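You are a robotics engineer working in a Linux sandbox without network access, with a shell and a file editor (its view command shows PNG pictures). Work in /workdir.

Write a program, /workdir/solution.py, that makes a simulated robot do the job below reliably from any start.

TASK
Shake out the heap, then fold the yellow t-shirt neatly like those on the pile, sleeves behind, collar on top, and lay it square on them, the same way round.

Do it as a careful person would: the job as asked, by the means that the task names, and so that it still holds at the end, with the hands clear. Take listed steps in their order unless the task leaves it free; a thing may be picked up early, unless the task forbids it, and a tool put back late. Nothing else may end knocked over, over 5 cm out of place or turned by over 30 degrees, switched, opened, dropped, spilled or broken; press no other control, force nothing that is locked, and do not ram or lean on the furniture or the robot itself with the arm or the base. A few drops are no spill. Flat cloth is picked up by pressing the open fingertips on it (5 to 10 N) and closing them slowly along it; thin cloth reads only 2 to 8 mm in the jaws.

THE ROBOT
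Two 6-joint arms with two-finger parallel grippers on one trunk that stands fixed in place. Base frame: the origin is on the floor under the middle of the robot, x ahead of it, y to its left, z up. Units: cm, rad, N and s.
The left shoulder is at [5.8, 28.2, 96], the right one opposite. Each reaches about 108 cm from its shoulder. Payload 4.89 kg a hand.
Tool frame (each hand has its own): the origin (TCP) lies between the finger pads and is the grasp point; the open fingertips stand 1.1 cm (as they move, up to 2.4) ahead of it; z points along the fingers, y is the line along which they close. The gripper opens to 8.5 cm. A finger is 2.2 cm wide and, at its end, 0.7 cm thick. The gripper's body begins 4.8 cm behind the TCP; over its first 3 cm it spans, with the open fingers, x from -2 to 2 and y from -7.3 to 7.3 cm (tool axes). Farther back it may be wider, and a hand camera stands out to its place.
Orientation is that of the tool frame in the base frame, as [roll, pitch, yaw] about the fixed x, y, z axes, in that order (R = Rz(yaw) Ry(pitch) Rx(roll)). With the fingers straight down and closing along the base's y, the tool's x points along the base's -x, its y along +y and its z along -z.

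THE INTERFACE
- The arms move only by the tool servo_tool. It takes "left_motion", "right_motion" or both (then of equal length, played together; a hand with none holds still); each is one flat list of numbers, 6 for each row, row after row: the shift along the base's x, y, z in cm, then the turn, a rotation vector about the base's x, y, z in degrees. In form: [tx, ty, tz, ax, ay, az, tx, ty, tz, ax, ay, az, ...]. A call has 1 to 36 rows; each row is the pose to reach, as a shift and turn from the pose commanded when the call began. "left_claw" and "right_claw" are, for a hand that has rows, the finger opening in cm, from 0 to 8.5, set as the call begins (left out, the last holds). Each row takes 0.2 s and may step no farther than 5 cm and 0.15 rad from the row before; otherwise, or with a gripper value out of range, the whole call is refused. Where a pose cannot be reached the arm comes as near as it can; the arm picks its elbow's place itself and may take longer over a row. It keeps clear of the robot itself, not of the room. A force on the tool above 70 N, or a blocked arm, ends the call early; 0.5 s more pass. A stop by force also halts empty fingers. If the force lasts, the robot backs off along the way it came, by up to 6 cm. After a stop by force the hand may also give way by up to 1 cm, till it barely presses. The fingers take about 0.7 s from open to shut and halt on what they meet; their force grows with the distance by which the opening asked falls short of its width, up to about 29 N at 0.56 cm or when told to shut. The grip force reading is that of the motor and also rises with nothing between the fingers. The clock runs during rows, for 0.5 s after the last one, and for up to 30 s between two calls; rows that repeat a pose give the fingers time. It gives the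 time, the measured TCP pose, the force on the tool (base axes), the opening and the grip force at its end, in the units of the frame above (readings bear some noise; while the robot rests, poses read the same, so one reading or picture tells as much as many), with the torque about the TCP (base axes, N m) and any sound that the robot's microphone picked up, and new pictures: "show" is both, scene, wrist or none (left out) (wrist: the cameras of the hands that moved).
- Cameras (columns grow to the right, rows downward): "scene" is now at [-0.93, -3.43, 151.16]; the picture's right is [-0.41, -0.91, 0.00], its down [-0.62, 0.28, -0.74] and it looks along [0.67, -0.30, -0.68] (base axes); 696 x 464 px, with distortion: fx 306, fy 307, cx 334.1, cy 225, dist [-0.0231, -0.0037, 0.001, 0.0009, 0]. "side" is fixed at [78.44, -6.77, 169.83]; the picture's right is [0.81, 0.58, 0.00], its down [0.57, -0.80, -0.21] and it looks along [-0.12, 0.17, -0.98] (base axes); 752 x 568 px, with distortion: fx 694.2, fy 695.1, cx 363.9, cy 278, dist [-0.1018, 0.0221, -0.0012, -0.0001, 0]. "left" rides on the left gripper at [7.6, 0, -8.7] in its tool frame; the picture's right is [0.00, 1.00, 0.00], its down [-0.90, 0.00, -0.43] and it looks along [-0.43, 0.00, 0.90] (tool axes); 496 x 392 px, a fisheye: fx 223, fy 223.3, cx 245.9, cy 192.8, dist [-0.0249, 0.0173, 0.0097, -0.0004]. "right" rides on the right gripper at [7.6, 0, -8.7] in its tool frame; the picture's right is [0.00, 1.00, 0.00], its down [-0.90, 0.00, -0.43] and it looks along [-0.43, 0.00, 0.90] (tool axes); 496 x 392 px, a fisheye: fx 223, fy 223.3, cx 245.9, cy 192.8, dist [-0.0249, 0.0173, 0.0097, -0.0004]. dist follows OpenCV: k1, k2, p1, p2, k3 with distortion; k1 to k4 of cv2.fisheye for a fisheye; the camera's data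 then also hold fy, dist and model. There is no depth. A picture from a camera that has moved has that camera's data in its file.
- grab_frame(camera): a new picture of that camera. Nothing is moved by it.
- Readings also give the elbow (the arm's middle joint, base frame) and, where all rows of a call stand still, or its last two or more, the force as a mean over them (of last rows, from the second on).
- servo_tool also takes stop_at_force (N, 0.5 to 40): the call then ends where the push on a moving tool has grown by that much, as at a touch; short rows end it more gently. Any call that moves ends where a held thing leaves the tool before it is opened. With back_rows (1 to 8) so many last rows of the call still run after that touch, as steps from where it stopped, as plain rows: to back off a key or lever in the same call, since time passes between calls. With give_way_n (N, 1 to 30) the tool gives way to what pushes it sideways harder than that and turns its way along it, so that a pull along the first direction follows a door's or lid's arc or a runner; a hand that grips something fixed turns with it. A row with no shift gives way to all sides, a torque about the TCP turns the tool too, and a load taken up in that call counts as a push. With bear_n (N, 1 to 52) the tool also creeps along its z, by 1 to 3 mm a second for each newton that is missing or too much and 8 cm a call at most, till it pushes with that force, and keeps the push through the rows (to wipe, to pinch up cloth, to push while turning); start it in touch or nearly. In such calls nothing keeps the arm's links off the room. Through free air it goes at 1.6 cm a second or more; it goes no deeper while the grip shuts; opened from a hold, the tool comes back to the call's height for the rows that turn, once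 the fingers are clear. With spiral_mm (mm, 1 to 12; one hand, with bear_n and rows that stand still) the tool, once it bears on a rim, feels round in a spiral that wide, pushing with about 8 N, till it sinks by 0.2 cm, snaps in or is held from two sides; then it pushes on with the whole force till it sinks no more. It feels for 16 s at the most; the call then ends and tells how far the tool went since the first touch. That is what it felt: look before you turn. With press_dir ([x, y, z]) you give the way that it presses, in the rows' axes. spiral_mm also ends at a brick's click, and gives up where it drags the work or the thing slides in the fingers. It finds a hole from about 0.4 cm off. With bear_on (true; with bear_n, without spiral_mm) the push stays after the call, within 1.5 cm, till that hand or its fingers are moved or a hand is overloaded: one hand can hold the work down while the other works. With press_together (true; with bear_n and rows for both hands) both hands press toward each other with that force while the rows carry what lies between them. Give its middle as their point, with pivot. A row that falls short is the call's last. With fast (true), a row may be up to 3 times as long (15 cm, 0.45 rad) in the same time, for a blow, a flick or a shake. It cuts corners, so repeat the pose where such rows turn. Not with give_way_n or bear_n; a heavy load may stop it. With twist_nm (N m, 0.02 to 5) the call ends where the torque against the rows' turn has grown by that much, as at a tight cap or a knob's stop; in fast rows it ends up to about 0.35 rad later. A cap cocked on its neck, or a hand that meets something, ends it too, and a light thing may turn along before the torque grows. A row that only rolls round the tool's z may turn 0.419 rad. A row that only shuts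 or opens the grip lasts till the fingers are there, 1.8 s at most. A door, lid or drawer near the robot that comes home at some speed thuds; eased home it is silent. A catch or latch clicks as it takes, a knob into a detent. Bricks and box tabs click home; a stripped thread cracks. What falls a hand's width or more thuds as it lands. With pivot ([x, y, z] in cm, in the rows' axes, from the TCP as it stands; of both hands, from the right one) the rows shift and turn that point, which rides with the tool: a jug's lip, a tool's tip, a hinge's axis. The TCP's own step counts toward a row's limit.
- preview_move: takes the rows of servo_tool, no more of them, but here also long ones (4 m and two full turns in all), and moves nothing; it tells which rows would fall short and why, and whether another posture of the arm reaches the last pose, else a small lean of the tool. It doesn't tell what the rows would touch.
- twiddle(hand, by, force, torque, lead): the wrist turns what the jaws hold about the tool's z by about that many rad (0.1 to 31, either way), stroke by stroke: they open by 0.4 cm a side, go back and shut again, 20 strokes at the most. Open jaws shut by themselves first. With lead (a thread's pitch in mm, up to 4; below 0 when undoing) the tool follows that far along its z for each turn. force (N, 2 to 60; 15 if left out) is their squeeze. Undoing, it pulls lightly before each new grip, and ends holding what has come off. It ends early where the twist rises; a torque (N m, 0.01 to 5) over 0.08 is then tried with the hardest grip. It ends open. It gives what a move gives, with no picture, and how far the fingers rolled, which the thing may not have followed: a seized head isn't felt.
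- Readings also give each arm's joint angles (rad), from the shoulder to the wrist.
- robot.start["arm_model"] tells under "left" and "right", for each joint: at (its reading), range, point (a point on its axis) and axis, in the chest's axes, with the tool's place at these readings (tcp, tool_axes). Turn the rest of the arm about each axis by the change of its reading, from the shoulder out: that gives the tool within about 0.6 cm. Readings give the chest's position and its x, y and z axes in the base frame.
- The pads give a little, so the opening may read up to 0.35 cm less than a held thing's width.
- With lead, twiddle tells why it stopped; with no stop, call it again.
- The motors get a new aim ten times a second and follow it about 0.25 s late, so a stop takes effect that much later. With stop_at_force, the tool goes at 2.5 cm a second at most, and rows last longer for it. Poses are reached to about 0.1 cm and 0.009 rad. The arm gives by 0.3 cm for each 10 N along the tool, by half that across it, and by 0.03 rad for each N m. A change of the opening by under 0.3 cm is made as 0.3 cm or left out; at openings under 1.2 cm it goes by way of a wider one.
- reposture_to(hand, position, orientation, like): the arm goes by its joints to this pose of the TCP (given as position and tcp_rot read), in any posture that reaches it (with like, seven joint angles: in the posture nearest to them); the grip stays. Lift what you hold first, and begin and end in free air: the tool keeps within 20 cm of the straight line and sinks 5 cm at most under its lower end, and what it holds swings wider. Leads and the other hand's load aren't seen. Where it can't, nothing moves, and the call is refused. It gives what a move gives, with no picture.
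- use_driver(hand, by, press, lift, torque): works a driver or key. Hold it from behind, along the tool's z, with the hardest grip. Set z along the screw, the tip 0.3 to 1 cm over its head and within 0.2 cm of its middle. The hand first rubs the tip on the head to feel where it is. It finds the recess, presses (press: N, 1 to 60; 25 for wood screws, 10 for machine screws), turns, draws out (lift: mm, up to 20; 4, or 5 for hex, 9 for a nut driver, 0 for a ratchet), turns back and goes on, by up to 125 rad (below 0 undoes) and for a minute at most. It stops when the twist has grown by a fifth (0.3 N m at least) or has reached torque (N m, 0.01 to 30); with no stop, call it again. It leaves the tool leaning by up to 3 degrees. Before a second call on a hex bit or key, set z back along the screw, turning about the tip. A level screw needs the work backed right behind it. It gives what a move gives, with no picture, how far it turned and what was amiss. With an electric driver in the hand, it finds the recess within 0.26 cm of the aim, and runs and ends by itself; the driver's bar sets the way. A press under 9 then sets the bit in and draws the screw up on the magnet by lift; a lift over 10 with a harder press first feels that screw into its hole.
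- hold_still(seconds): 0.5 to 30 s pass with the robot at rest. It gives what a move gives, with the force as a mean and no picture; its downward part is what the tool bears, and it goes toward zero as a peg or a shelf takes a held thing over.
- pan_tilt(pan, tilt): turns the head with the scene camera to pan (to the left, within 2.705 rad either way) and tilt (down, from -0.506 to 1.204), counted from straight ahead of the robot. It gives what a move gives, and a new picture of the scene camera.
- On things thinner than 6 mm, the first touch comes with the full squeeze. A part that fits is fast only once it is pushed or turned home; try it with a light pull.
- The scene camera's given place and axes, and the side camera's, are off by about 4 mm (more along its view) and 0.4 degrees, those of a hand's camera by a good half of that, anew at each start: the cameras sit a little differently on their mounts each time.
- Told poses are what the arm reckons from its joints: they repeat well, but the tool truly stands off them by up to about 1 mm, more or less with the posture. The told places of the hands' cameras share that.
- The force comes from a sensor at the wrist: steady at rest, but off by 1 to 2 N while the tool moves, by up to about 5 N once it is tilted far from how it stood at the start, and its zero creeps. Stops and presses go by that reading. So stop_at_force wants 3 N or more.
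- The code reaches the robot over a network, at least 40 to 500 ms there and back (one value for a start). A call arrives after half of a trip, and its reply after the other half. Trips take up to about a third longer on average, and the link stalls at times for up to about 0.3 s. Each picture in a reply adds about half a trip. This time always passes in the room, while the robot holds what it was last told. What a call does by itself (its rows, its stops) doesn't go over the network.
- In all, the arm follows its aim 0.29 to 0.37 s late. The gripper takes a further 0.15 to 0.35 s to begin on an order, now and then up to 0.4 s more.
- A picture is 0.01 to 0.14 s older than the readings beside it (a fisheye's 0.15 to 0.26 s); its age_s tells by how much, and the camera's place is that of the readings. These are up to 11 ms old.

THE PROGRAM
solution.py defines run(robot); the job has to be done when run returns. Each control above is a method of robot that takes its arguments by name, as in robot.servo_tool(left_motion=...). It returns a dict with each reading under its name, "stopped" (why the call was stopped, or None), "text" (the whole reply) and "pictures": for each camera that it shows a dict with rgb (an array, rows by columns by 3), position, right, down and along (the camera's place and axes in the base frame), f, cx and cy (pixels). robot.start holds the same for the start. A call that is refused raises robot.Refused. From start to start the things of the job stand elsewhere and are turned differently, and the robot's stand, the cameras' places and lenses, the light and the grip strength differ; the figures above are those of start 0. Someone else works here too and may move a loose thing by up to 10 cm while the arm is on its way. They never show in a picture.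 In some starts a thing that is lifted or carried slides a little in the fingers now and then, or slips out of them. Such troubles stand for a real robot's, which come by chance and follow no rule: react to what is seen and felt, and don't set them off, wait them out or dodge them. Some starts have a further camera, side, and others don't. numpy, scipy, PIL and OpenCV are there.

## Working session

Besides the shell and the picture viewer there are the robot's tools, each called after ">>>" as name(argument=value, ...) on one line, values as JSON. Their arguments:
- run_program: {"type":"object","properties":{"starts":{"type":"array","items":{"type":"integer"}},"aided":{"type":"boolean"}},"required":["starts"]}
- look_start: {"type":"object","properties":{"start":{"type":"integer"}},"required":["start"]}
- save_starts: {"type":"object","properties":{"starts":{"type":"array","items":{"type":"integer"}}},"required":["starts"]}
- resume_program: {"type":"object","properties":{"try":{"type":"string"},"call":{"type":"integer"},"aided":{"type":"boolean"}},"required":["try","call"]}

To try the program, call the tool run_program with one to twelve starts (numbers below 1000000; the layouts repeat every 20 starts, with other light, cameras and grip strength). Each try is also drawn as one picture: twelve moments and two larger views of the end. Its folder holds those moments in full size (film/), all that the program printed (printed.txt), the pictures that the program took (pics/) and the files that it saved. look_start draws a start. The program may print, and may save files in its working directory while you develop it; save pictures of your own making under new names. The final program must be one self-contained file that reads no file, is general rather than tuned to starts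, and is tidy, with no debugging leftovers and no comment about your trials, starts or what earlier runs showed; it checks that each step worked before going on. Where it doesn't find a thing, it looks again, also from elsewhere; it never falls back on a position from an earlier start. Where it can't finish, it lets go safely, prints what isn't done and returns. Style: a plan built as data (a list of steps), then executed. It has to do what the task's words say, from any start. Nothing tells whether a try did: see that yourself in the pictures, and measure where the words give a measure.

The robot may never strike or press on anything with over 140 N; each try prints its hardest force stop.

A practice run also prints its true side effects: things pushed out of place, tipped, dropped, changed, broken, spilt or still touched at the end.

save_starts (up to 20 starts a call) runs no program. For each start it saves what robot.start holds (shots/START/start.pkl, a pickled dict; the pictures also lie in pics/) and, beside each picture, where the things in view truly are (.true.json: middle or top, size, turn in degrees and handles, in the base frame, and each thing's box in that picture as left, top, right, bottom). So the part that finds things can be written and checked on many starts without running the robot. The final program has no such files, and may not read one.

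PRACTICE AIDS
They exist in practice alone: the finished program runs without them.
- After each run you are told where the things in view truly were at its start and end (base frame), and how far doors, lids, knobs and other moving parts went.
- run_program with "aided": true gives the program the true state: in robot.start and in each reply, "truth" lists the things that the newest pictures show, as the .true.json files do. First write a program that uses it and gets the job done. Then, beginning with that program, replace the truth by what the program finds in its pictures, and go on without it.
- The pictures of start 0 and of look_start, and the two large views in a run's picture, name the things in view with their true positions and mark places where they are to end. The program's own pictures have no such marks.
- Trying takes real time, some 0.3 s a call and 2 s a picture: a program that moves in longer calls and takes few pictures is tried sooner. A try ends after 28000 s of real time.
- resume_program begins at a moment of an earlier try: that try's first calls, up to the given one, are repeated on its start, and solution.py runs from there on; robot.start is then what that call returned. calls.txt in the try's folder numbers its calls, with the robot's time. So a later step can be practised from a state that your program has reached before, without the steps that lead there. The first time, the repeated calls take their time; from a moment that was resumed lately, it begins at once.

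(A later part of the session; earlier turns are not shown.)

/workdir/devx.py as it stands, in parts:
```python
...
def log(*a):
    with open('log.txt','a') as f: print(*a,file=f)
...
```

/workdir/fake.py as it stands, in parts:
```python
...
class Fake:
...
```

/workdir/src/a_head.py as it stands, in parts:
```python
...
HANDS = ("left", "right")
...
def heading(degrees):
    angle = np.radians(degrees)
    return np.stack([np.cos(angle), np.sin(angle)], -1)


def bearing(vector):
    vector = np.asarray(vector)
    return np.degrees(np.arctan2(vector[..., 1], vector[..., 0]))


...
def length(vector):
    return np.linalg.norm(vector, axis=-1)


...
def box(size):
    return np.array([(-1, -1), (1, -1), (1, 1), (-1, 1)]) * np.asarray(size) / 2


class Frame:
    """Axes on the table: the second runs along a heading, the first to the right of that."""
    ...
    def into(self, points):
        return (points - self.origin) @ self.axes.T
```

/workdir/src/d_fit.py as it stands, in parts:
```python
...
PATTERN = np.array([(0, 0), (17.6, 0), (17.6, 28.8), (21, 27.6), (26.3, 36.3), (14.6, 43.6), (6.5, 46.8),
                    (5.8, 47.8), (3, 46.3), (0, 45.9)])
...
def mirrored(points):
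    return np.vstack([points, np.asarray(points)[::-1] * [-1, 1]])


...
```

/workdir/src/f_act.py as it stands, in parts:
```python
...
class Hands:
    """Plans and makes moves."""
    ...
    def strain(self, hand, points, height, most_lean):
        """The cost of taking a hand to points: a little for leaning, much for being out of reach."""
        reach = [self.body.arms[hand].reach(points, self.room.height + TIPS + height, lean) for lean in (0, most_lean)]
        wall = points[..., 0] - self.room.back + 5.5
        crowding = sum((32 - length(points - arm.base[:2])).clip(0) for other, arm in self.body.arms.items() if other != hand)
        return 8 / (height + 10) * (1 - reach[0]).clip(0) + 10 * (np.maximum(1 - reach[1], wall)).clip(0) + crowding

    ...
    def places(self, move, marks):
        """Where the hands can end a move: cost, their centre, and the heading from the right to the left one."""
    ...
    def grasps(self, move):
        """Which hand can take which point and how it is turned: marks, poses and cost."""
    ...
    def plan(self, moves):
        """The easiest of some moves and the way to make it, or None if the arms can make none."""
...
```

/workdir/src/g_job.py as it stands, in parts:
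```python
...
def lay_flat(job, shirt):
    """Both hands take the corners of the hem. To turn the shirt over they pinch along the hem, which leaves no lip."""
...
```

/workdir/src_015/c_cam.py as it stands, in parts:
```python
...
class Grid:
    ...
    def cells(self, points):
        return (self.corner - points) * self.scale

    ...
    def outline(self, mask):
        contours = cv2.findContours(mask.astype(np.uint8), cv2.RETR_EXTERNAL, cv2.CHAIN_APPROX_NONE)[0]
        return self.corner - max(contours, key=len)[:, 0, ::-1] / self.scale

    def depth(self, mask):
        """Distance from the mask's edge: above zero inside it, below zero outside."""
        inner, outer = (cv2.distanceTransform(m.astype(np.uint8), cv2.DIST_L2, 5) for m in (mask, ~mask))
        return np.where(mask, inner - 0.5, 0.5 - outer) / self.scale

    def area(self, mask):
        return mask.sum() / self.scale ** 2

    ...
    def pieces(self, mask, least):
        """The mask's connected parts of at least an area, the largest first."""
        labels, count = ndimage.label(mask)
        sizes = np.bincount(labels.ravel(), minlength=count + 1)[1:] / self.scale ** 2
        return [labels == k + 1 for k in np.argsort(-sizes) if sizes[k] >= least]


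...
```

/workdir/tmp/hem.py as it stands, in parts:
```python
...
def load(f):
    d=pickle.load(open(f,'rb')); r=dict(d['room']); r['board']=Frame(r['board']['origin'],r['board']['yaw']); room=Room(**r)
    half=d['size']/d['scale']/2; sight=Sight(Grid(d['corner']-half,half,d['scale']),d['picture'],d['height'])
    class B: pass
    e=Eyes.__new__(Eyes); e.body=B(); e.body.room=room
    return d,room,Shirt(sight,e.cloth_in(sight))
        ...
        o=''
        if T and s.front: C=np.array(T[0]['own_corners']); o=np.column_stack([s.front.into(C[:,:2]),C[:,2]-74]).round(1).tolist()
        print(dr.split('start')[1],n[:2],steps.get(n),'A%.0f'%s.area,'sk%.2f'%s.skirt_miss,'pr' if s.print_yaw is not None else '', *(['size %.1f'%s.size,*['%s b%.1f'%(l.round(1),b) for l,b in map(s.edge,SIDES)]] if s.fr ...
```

View /workdir/tmp/o.png

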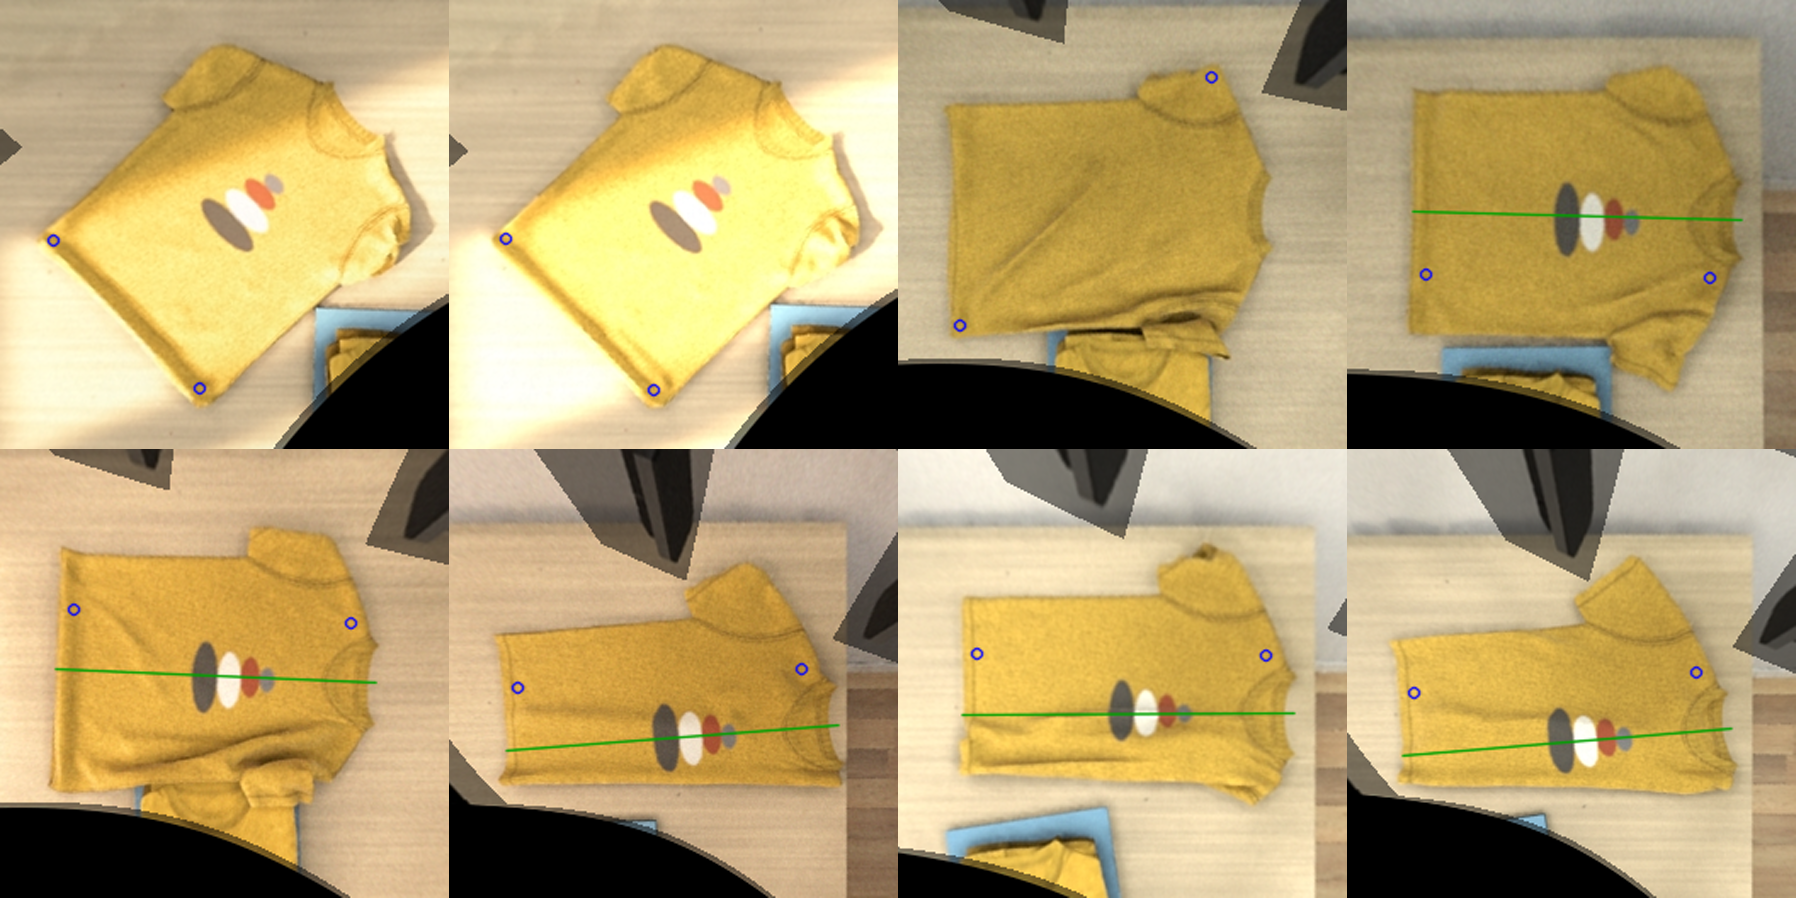

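```bash
cd /workdir/tmp; cat > t1.py <<'EOF'
from hem import *
for f in ('016_start602/06','016_start602/07','016_start602/08','016_start570/08','016_start558/04','015_start426/09'):
    d,room,s=load(f'/workdir/runs/{f}_look.pkl'); S=s.sight; g=s.grid
    ink=ndimage.binary_opening(s.mask&S.seen&~S.yellow,iterations=2); around=S.yellow&(g.depth(ink)>-2.5)
    print(f,s.print,s.print_yaw,'around',np.median(S.light[around]).round(2),np.median(S.image[around],0),'ground',d['picture']['ground'].round(2))
    c=s.print; 
    for p in g.pieces(ink,3): print('   piece',g.area(p),g.points[p].mean(0).round(1))
    yaw={'602':-43,'570':-90,'558':-85,'426':s.print_yaw}[f[9:12]]
    P=g.pieces(ink,3)[0]; m=g.points[P].mean(0)
    for t in (-4,0,3.8,6.5): q=m+t*heading(yaw); print('     ',t,[round(float(g.at(l,q[None])[0]),2) for l in (S.red,S.blue,S.light)],[int(g.at(S.image[...,i],q[None])[0]) for i in range(3)])
EOF
python3 t1.py; python3 sv.py 2>&1 | tail -14
```

```text
016_start602/06 [72.2007893 32.2465558] None around 0.11 [253.  231.  128.5] ground [ 0.06 -0.17  5.34]
   piece 73.0625 [69.6 34.7]
   piece 3.4375 [60.2 22.1]
      -4 [0.11, -0.03, -0.43] [156, 131, 107]
      0 [-0.05, 0.15, 0.2] [254, 251, 246]
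      3.8 [0.54, -0.27, -0.42] [245, 132, 83]
      6.5 [0.06, 0.03, -0.13] [202, 178, 155]
016_start602/07 [71.31991527 33.30294114] None around 0.11 [255. 254. 145.] ground [ 0.06 -0.12  5.44]
   piece 67.6875 [68.6 35.8]
   piece 8.4375 [72.9 15.2]
   piece 7.0 [63.7 16.5]
   piece 3.125 [59.1 23. ]
      -4 [0.11, -0.08, -0.41] [177, 149, 122]
      0 [-0.06, 0.12, 0.11] [253, 254, 254]
      3.8 [0.45, -0.31, -0.39] [253, 151, 96]
      6.5 [0.05, -0.0, -0.1] [227, 202, 179]
016_start602/08 [71.94336674 34.62501145] None around 0.11 [254. 231. 127.] ground [ 0.06 -0.17  5.35]
   piece 72.75 [69.3 37.1]
   piece 4.3125 [64.  16.6]
      -4 [0.1, -0.03, -0.43] [157, 133, 108]
      0 [-0.06, 0.15, 0.2] [254, 253, 248]
      3.8 [0.53, -0.26, -0.41] [248, 136, 87]
      6.5 [0.06, 0.04, -0.12] [204, 181, 159]
016_start570/08 [81.91601018 14.84404199] -90.04518475372501 around -0.16 [175. 144.  61.] ground [ 0.08 -0.21  5.15]
   piece 82.25 [81.7 15. ]
      -4 [-0.06, 0.07, -0.79] [76, 75, 64]
      0 [-0.08, 0.12, 0.22] [213, 213, 195]
      3.8 [0.53, -0.16, -0.79] [139, 73, 49]
      6.5 [-0.09, 0.17, -0.45] [104, 105, 102]
016_start558/04 [82.14761777 22.90712874] -82.25250361880512 around -0.05 [252. 203.  88.] ground [ 0.06 -0.14  5.38]
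   piece 72.625 [82. 23.]
      -4 [0.06, -0.01, -0.55] [138, 122, 104]
      0 [-0.07, 0.14, 0.17] [252, 253, 254]
      3.8 [0.59, -0.28, -0.69] [206, 105, 67]
      6.5 [0.01, 0.03, -0.42] [146, 137, 125]
015_start426/09 [60.97916819 41.2438063 ] -8.321393261377517 around 0.13 [254. 239. 129.] ground [ 0.11 -0.21  5.36]
   piece 75.625 [60.7 41.1]
      -4 [0.04, 0.03, -0.36] [168, 144, 120]
      0 [-0.11, 0.21, 0.19] [254, 254, 254]
      3.8 [0.52, -0.2, -0.57] [221, 115, 73]
      6.5 [0.0, 0.07, -0.36] [159, 143, 125]
473 h73.8 top79.2 front -1.1 back 0.8 right 0.3 left 149 22
479 h73.6 top79.4 front -0.6 back 1.2 right -0.1 left 149 25
513 h73.4 top78.8 front -0.9 back 0.8 right 0.0 left 149 21
536 h73.6 top78.8 front -3.1 back -1.3 right -1.2 left 148 23
558 h74.2 top79.6 front -1.1 back -0.2 right 0.5 left 149 24
570 h74.0 top79.0 front -2.0 back -0.8 right -0.9 left 146 25
589 h74.0 top79.0 front -0.7 back 1.2 right -0.4 left 147 19
602 h73.2 top78.8 front -2.0 back 0.4 right -0.2 left 146 26
620 h73.8 top78.8 front -1.4 back 0.2 right 0.4 left 148 22
644 h73.6 top78.8 front -0.6 back 0.9 right 1.7 left 145 24
666 h73.8 top78.8 front -1.3 back -0.3 right -0.8 left 144 27
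687 h74.4 top79.2 front -1.9 back -1.0 right -0.2 left 144 23
711 h74.0 top79.6 front -1.7 back -0.4 right -1.1 left 145 24
735 h73.6 top78.6 front -0.1 back 1.6 right -0.5 left 148 24
```

```bash
cd /workdir/tmp; cat > splay.py <<'EOF'
# per F move: lateral places of hem corners and sleeve tips before, hanging and after; widths
import sys,glob,re,numpy as np
for f in sorted(sum([glob.glob(f'/workdir/runs/{p}_*/log.txt') for p in sys.argv[1:]],[])):
    L=open(f).read().split('\n')
    for i,l in enumerate(L):
        if not l.startswith('STEP F'): continue
        look=next(x for x in L[i::-1] if x.startswith('LOOK')); pts=np.array(eval(l.split('pts ')[1].split(' marks')[0])); marks=eval(l.split('marks ')[1].split(' pinch')[0])
        u=(pts[1]-pts[0])/np.linalg.norm(pts[1]-pts[0]); c=pts[0]-marks[0][0]*u
        ang=np.radians(float(l.split('angle ')[1].split()[0])); u2=-np.array([np.cos(ang),np.sin(ang)])
        own=[];W=[];H=None;c2=None
        for x in L[i+1:]:
            if x.startswith(('STEP','LIES','RECOVER')): last=x; break
            m=re.findall(r'\|([lr]) \[(.*?)\] \((.*?)\) F\[(.*?)\] w([\d.]+)',x)
            if len(m)==2 and float(m[0][4])<2: c2=np.mean([eval(q[1])[:2] for q in m],0); w=[float(q[4]) for q in m]
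            if x.startswith('      own'):
                P=np.array(eval(x.split('own ')[1].split(' neck')[0])+[eval(x.split('neck ')[1].split(' open')[0])])
                own.append(((P[:,:2]-c)@u if c2 is None else (P[:,:2]-c2)@u2).round(1).tolist())
        print(f.split('/')[3][:3],f.split('start')[1][:3],'edges+-',look.split('skirt')[1][6:],'marks',[m[0] for m in marks],'w',w); print('      ',own[0],'->',own[1] if len(own)>2 else '','->',own[-1]); print('      ',last[:100])
EOF
python3 splay.py 015 016
```

```text
015 405 edges+- [[11.6, 9.2], 0.3] [[8.6, 8.8], 0.2] marks [-6.3, 6.3] w [0.68, 0.72]
       [-3.5, 5.3, -5.3, 0.5, -0.3] ->  -> [-12.4, 6.8, -2.4, 2.6, -0.2]
       LIES True
015 421 edges+- [[11.3, 10.2], 0.4] [[9.3, 8.9], 0.4] marks [-6.3, 6.3] w [0.64, 0.68]
       [-4.4, 5.2, -3.6, -0.1, -0.6] ->  -> [-8.5, 11.0, 0.6, 1.7, 1.8]
       LIES False
015 458 edges+- [[11.4, 7.7], 0.3] [[8.8, 9.1], 0.3] marks [-6.3, 6.3] w [0.64, 0.67]
       [-3.9, 7.3, -6.3, -0.6, 0.4] ->  -> [-7.7, 6.0, -2.6, 0.6, -0.1]
       LIES True
015 463 edges+- [[12.0, 9.9], 0.5] [[7.9, 8.8], 0.3] marks [-6.3, 6.3] w [0.72, 0.68]
       [-2.9, 5.5, -3.2, -6.7, -0.8] ->  -> [-6.4, 6.5, 1.8, -3.4, -2.3]
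       LIES True
015 479 edges+- [[12.4, 9.6], 0.3] [[8.1, 8.8], 0.3] marks [-6.3, 6.3] w [0.65, 0.68]
       [-3.7, 4.7, -4.1, 0.1, -1.0] ->  -> [-8.2, 11.5, -0.0, 2.2, -0.4]
       LIES True
016 536 edges+- [[10.0, 9.0], 0.5] [[9.4, 8.6], 0.3] marks [-6.3, 6.3] w [0.65, 0.68]
       [-2.9, 3.3, 1.0, -2.8, -0.4] -> [-9.4, 10.5, 0.8, -0.9, -0.4] -> [-11.4, 11.2, 0.8, 0.1, -0.1]
       LIES False beyond [[1.1, 1.3], [1.9, 0.2]] jut [[0.9, 0.8], [1.4, 0.3]]
016 558 edges+- [[10.5, 9.0], 0.4] [[8.1, 8.5], 0.2] marks [-6.3, 6.3] w [0.7, 0.62]
       [-1.0, 3.2, 3.7, -6.3, -0.7] -> [-4.2, 5.2, 1.6, -0.6, -0.4] -> [-3.2, 8.5, 3.1, 0.2, 1.7]
       LIES True beyond [[0.5, 1.1], [1.6, 1.6]] jut [[0.6, 1.1], [1.4, 1.5]]
016 589 edges+- [[9.9, 9.4], 1.1] [[8.7, 8.5], 0.4] marks [-6.3, 6.3] w [0.68, 0.72]
       [-2.7, 2.5, 9.9, 4.0, -0.3] -> [-7.1, 8.7, 6.5, 0.0, 0.6] -> [-7.9, 8.9, 6.4, -0.4, 0.6]
       LIES False beyond [[0.6, 2.1], [2.3, 0.3]] jut [[1.0, 1.6], [2.0, 0.9]]
016 620 edges+- [[10.9, 10.3], 1.0] [[7.7, 8.4], 0.2] marks [-6.3, 6.3] w [0.8, 0.65]
       [-2.3, 3.4, -1.8, -2.1, -1.1] -> [-11.3, 4.6, 0.6, -0.1, -1.7] -> [-12.4, 6.3, 1.7, 0.5, -1.3]
       LIES False beyond [[2.6, 1.7], [1.9, 0.8]] jut [[1.4, 1.2], [2.0, 1.0]]
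016 644 edges+- [[8.9, 7.6], 0.4] [[9.8, 9.0], 0.2] marks [-6.3, 6.3] w [0.65, 0.68]
       [-2.9, 2.7, -7.0, -1.0, 0.7] -> [-9.9, 6.5, -3.8, 1.8, 1.0] -> [-10.7, 8.6, -3.6, 2.3, 1.1]
       LIES False beyond [[1.6, 0.6], [1.4, 0.9]] jut [[1.1, 0.8], [1.5, 0.9]]
016 666 edges+- [[9.7, 9.0], 0.2] [[9.4, 9.3], 0.9] marks [-6.3, 6.3] w [0.71, 0.68]
       [-2.9, 3.7, -5.3, -10.1, 0.1] -> [-5.4, 6.6, -1.6, -6.5, 0.0] -> [-5.7, 8.4, -2.1, -6.5, 0.3]
       LIES False beyond [[0.6, 1.6], [2.2, 0.2]] jut [[0.3, 1.1], [2.1, 0.5]]
016 687 edges+- [[10.6, 8.9], 0.3] [[8.8, 9.2], 0.3] marks [-6.3, 6.3] w [0.72, 0.72]
       [-2.6, 4.8, -4.4, -9.6, -0.1] -> [-7.1, 7.8, -1.5, -5.7, 0.4] -> [-6.4, 8.5, -1.7, -5.0, 1.1]
       LIES False beyond [[1.2, 1.0], [1.2, 0.5]] jut [[1.1, 1.6], [1.7, 0.8]]
016 711 edges+- [[10.1, 8.9], 0.3] [[8.5, 9.2], 0.3] marks [-6.3, 6.3] w [0.63, 0.63]
       [-2.0, 3.1, -0.6, -5.9, -0.1] -> [-5.2, 4.4, 1.8, -0.1, -1.2] -> [-6.0, 5.3, 2.1, -0.2, -1.9]
       LIES True beyond [[0.8, 0.6], [-0.2, 1.6]] jut [[0.7, 0.9], [0.3, 1.5]]
016 735 edges+- [[9.3, 9.7], 0.4] [[10.2, 7.5], 0.5] marks [-6.3, 6.3] w [0.69, 0.69]
       [-3.2, 3.6, 0.4, 7.6, -1.4] -> [-7.2, 8.9, 0.1, 0.3, -0.2] -> [-8.9, 9.4, -0.8, -0.1, -1.0]
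       LIES False beyond [[2.8, 1.9], [1.7, 0.9]] jut [[2.2, 2.4], [1.9, 0.8]]
```

```bash
cd /workdir; cp -r src src_016; cat tmp/ed1.py | head -8; cd tmp; cat > sk.py <<'EOF'
from hem import *
out=[]
for f in sorted(sum([glob.glob(f'/workdir/runs/{p}_*/*_look.pkl') for p in sys.argv[2:]],[])):
    try: d,room,s=load(f)
    except Exception as e: continue
    T=[t for t in d['truth'] or [] if t['name']=='yellow t-shirt']
    out.append(dict(f=f,area=s.area,miss=s.skirt_miss,print=s.print,yaw=s.print_yaw,front=s.front is not None,size=s.size,T=T[0] if T else None,outline=s.outline))
pickle.dump(out,open(sys.argv[1],'wb'))
EOF
ls -d ../runs/*/ | sed 's/_start.*//' | sort | uniq -c | tr '\n' ' '; (python3 sk.py a0.pkl 009 015 & python3 sk.py a1.pkl 016; wait); python3 - <<'EOF'
import pickle
print([len(pickle.load(open(f'/workdir/tmp/a{i}.pkl','rb'))) for i in (0,1)])
EOF
```

```text
import re
def sub(f,a,b):
    p='/workdir/src/'+f; s=open(p).read(); assert s.count(a)==1,(f,a,s.count(a)); open(p,'w').write(s.replace(a,b))
if __name__=='__main__':
  sub('a_head.py','from dataclasses import dataclass','from dataclasses import dataclass, replace')
  # room
  sub('b_arm.py','(tcp - 6.5 * z + side * 4.2 * y, 2.4)','(tcp - 6.5 * z + side * 4.7 * y, 2.5)')
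  sub('b_arm.py','above, beside = centres[..., 2] - self.pile_top, self.off_pile(centres)','above, beside = centres[..., 2] - self.pile_top - 1.0, self.off_pile(centres) - 0.8')
      1 ../runs/002       3 ../runs/003      12 ../runs/004      12 ../runs/005       1 ../runs/006       1 ../runs/007      12 ../runs/008      12 ../runs/009       1 ../runs/010       1 ../runs/011       1 ../runs/012       1 ../runs/013       1 ../runs/014      12 ../runs/015      12 ../runs/016 [204, 107]
```

```bash
cd /workdir/tmp; cat > sk2.py <<'EOF'
from hem import *
A=pickle.load(open('a0.pkl','rb'))+pickle.load(open('a1.pkl','rb'))
ims=[]
for a in sorted(A,key=lambda a:a['miss']):
    if a['front'] or not 0.45<a['miss']<1.45: continue
    d,room,s=load(a['f']); sk=s.skirt
    if a['T'] is None: continue
    C=np.array(a['T']['own_corners'])[:2,:2]; 
    o=''
    if sk is not None:
        x,up=sk.into(s.outline).T; P=np.array([s.outline[np.argmax(side*x-1.1*up)] for side in SIDES]); e=length(P[:,None]-C).min(1)
        o=f"err {e.round(1)} corners {sk.into(P).round(1).tolist()}"
    print(a['f'][14:-9],'A%.0f m%.2f'%(a['area'],a['miss']),'pr' if a['yaw'] is not None else '',o)
    im=s.sight.image.clip(0,255).astype(np.uint8)[...,::-1].copy()
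    if sk is not None: cv2.polylines(im,[s.grid.cells(sk.out([(-17.6,20),(-17.6,0),(17.6,0),(17.6,20)]))[:,::-1].astype(np.int32)],False,(255,0,0),2)
    for c in C: cv2.circle(im,tuple(int(v) for v in s.grid.cells(c)[::-1]),5,(0,0,255),2)
    im=cv2.resize(im[50:-50,50:-50],(170,170),interpolation=cv2.INTER_AREA); cv2.putText(im,'%s %.2f'%(a['f'][23:-9],a['miss']),(2,12),0,.45,(0,0,0),1); ims.append(im)
while len(ims)%11: ims.append(ims[0]*0)
cv2.imwrite('o.png',np.vstack([np.hstack(ims[i:i+11]) for i in range(0,len(ims),11)]))
EOF
python3 sk2.py | grep err
```

```text
015_start449/07 A1372 m0.45 pr err [1.1 0.7] corners [[15.9, 0.9], [-17.4, 0.5]]
009_start249/09 A1617 m0.48  err [0.9 0.8] corners [[15.3, -0.6], [-16.4, 0.1]]
016_start570/04 A1205 m0.49  err [1.2 0.9] corners [[16.4, 0.8], [-16.6, 0.7]]
015_start442/09 A1313 m0.52  err [0.6 0.6] corners [[14.9, 0.4], [-17.2, 0.5]]
015_start405/03 A972 m0.53  err [0.8 0.6] corners [[15.8, 0.9], [-17.0, 0.9]]
016_start602/05 A1359 m0.54  err [1.7 0.7] corners [[15.6, 1.4], [-17.8, 0.7]]
015_start458/04 A1508 m0.55 pr err [0.8 0.5] corners [[16.2, -0.3], [-17.0, -0.2]]
015_start436/06 A1422 m0.55 pr err [3.7 1.3] corners [[16.9, -1.0], [-17.3, -0.3]]
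015_start473/09 A1450 m0.57  err [2.3 5.4] corners [[19.7, 0.8], [-15.8, 1.4]]
016_start570/05 A1468 m0.62  err [1.5 0.2] corners [[17.0, 0.5], [-16.4, -0.7]]
015_start473/08 A1294 m0.64 pr err [6.1 0.9] corners [[15.5, 0.8], [-20.8, -0.3]]
015_start436/04 A1483 m0.65  err [1.  1.2] corners [[16.2, -0.1], [-14.7, -0.1]]
015_start473/06 A1286 m0.66 pr err [6. 1.] corners [[15.4, 0.7], [-20.6, -0.0]]
015_start458/03 A1222 m0.73  err [1.  0.4] corners [[14.3, 0.2], [-17.1, 0.6]]
016_start735/03 A1151 m0.74  err [ 8.7 22.4] corners [[21.4, 1.0], [-15.9, 0.3]]
015_start442/03 A1240 m0.74  err [10.6 22.5] corners [[22.3, -0.5], [-16.6, 0.2]]
015_start473/07 A1311 m0.76 pr err [5.7 0.8] corners [[16.5, 2.4], [-18.9, -2.9]]
015_start458/05 A1478 m0.76  err [0.3 3.2] corners [[17.1, -0.0], [-13.8, 0.7]]
016_start735/06 A1251 m0.79  err [0.4 1.1] corners [[15.8, 1.3], [-17.0, 0.9]]
009_start242/04 A1498 m0.81 pr err [3.7 0.5] corners [[14.8, 0.4], [-14.3, -0.2]]
009_start221/07 A1356 m0.85  err [0.6 3.8] corners [[16.7, 0.3], [-11.4, 0.2]]
015_start473/05 A1385 m0.86 pr err [5.5 0.2] corners [[16.7, 6.2], [-18.1, 0.5]]
016_start602/10 A882 m0.87  err [0.3 0.1] corners [[16.6, 0.1], [-16.5, -0.1]]
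015_start436/08 A1398 m0.88  err [41.1 39. ] corners [[18.4, 6.3], [-16.1, 0.4]]
009_start200/03 A992 m0.95  err [3.8 0.5] corners [[12.2, 0.2], [-16.7, 0.6]]
016_start735/05 A1118 m0.98  err [ 0.5 23.8] corners [[21.7, 0.8], [-15.2, -0.6]]
009_start249/04 A911 m0.99  err [4.5 0.2] corners [[12.1, 0.6], [-17.2, 0.6]]
016_start513/03 A917 m0.99  err [35.5  0.9] corners [[18.0, -2.5], [-17.2, 0.5]]
016_start711/11 A1317 m1.02  err [4.8 4.8] corners [[17.7, 0.7], [-16.6, 1.1]]
015_start436/05 A1333 m1.04 pr err [2.7 0.4] corners [[17.9, 1.1], [-16.4, 1.4]]
016_start711/12 A1195 m1.04 pr err [6.5 6.3] corners [[15.2, 0.6], [-18.2, 0.1]]
016_start711/03 A997 m1.05  err [3.6 0.1] corners [[12.8, 1.9], [-16.8, 0.5]]
015_start400/09 A1453 m1.16 pr err [0.4 3.1] corners [[16.2, 0.5], [-13.2, 0.1]]
```

View /workdir/tmp/o.png

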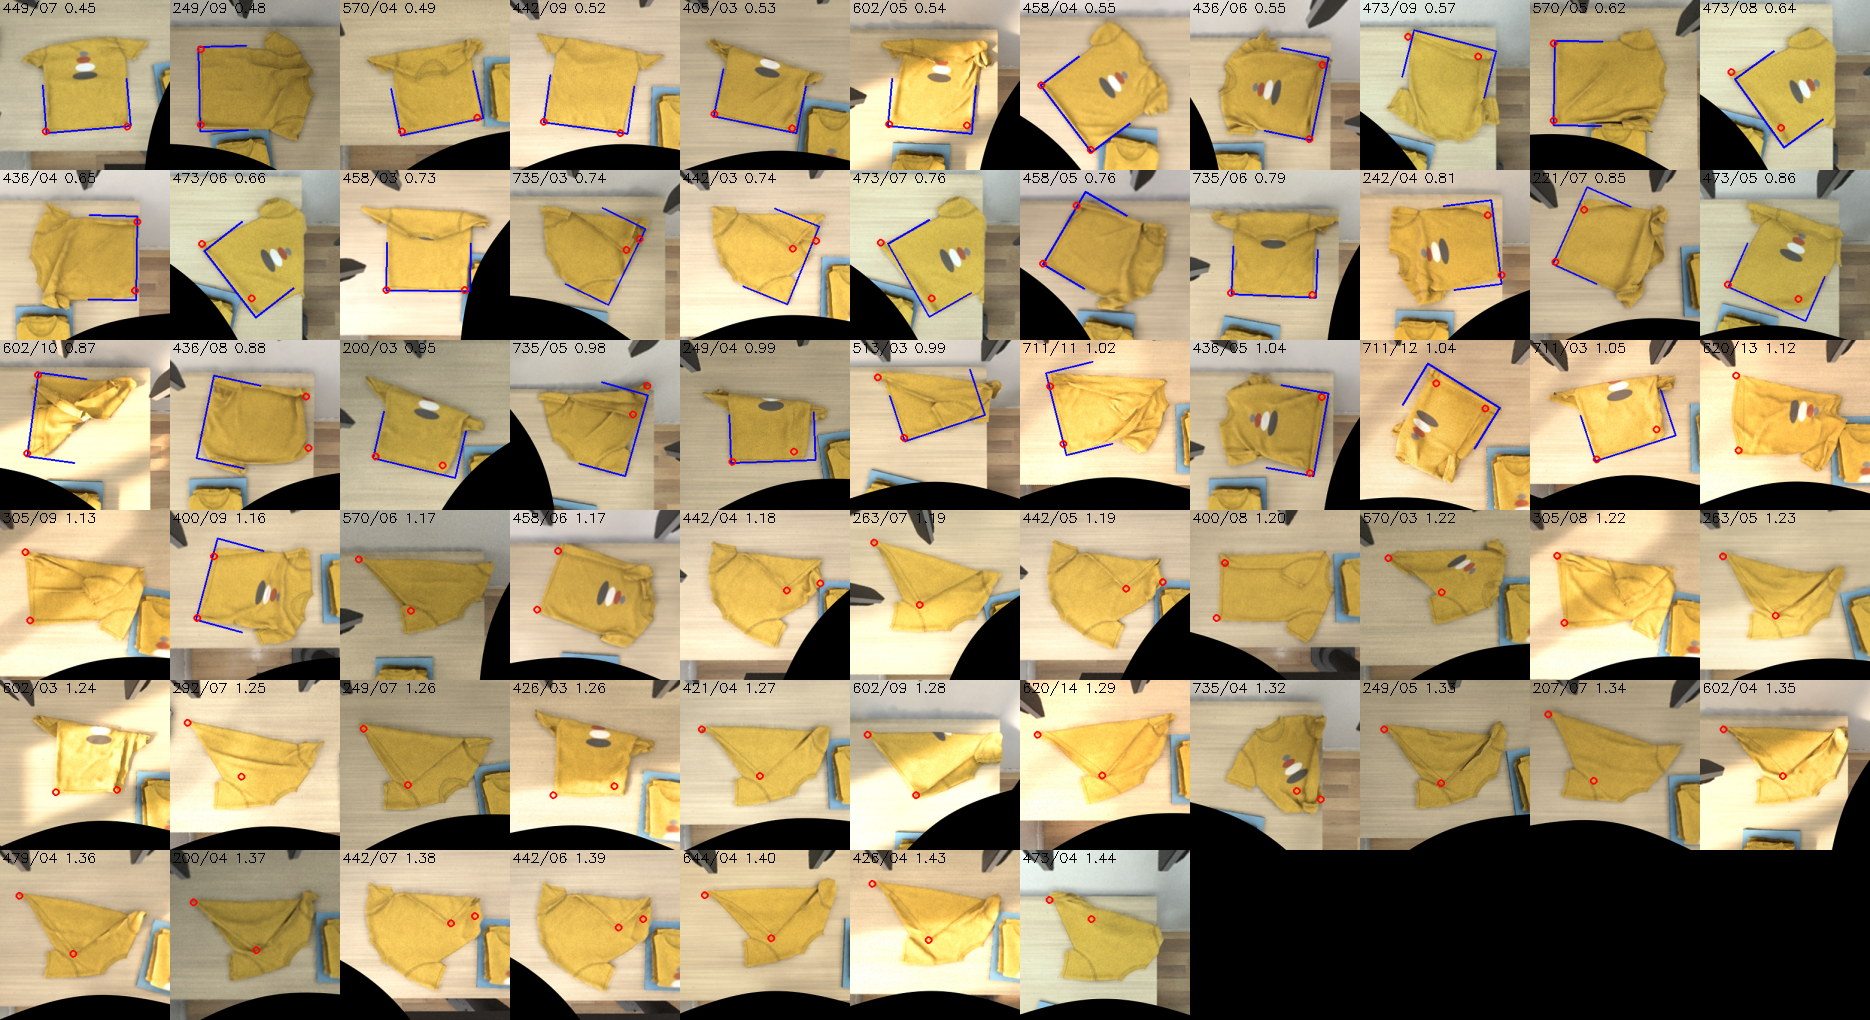

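```bash
cd /workdir/tmp; cat > t2.py <<'EOF'
from hem import *
from ed1 import sub
sys.path.insert(0,'/workdir'); from fake import Fake
def job_at(f):
    d,room,s=load(f); k=int(f.split('start')[1].split('/')[0]); job=Job(Fake(k)); job.room=job.body.room=room; job.hands=Hands(job.body,job.eyes); job.let_go=np.zeros((2,2)); return job,s
if __name__=='__main__':
    job,s=job_at('/workdir/runs/016_start570/05_look.pkl'); H=job.hands
    for m in lay_flat(job,s):
        print(m.points,m.closings)
        for marks,choices in H.grasps(m):
            print(marks,[(round(c,1),{h:p.round().tolist() for h,p in P.items()}) for P,c in choices]); print([(round(c),p,a) for c,p,a in H.places(m,marks)])
        print(H.plan([m]))
        for hands in itertools.permutations(HANDS): print(hands,[H.strain(h,p,0,48) for h,p in zip(hands,m.points)])
EOF
python3 t2.py; cat > pl.py <<'EOF'
# planned outline of each move over the next look
from hem import *
ims=[]
for a in sys.argv[2:]:
  for dr in sorted(glob.glob(f'/workdir/runs/{a}*')):
    L=open(dr+'/log.txt').read().split('\n')
    for i,l in enumerate(L):
        if not l.startswith('STEP '+sys.argv[1]): continue
        nx=next((x for x in L[i+1:] if x.startswith(('LOOK','RECOVER'))),'')
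        if not nx.startswith('LOOK') or 'none' in nx[:10]: continue
        d,room,s=load(f'{dr}/{nx.split()[1]}.pkl'); pts=np.array(eval(l.split('pts ')[1].split(' marks')[0])); marks=np.array(eval(l.split('marks ')[1].split(' pinch')[0])); P=eval(l.split('pinch ')[1].split(' centre')[0])
        c=np.array([float(v) for v in l.split('centre [')[1].split(']')[0].split()]); ang=float(l.split('angle ')[1].split()[0])
        li=int(np.argmin(length(pts-P['left'][:2]))); line=marks[li]-marks[1-li]; pl=Frame([0,0],ang-bearing(line)+90); pl=Frame(c-pl.out(marks.mean(0)),pl.yaw)
        im=s.sight.image.clip(0,255).astype(np.uint8)[...,::-1].copy(); g=s.grid
        for poly,col in ((pl.out(mirrored(PATTERN)),(255,0,0)),(room.board.out(box(room.board_size)),(0,0,255))): cv2.polylines(im,[g.cells(poly)[:,::-1].astype(np.int32)],True,col,1,cv2.LINE_AA)
        im=cv2.resize(im[30:-30,30:-30],(230,230),interpolation=cv2.INTER_AREA); cv2.putText(im,dr[-3:]+' '+nx.split()[1][:2],(2,12),0,.45,(0,0,0),1); ims.append(im)
while len(ims)%8: ims.append(ims[0]*0)
cv2.imwrite('o.png',np.vstack([np.hstack(ims[i:i+8]) for i in range(0,len(ims),8)]))
EOF
python3 pl.py C 016
```

```text
[[60.81965561 48.17012427]
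 [91.00637367 48.63609656]] [np.float64(-179.1156333966685), np.float64(-179.1156333966685)]
None
('left', 'right') [np.float64(0.0), np.float64(222.79813095505085)]
('right', 'left') [np.float64(20.439714387680944), np.float64(0.0)]
[[60.81965561 48.17012427]
 [91.00637367 48.63609656]] [np.float64(-179.1156333966685), np.float64(-179.1156333966685)]
None
('left', 'right') [np.float64(0.0), np.float64(222.79813095505085)]
('right', 'left') [np.float64(20.439714387680944), np.float64(0.0)]
```

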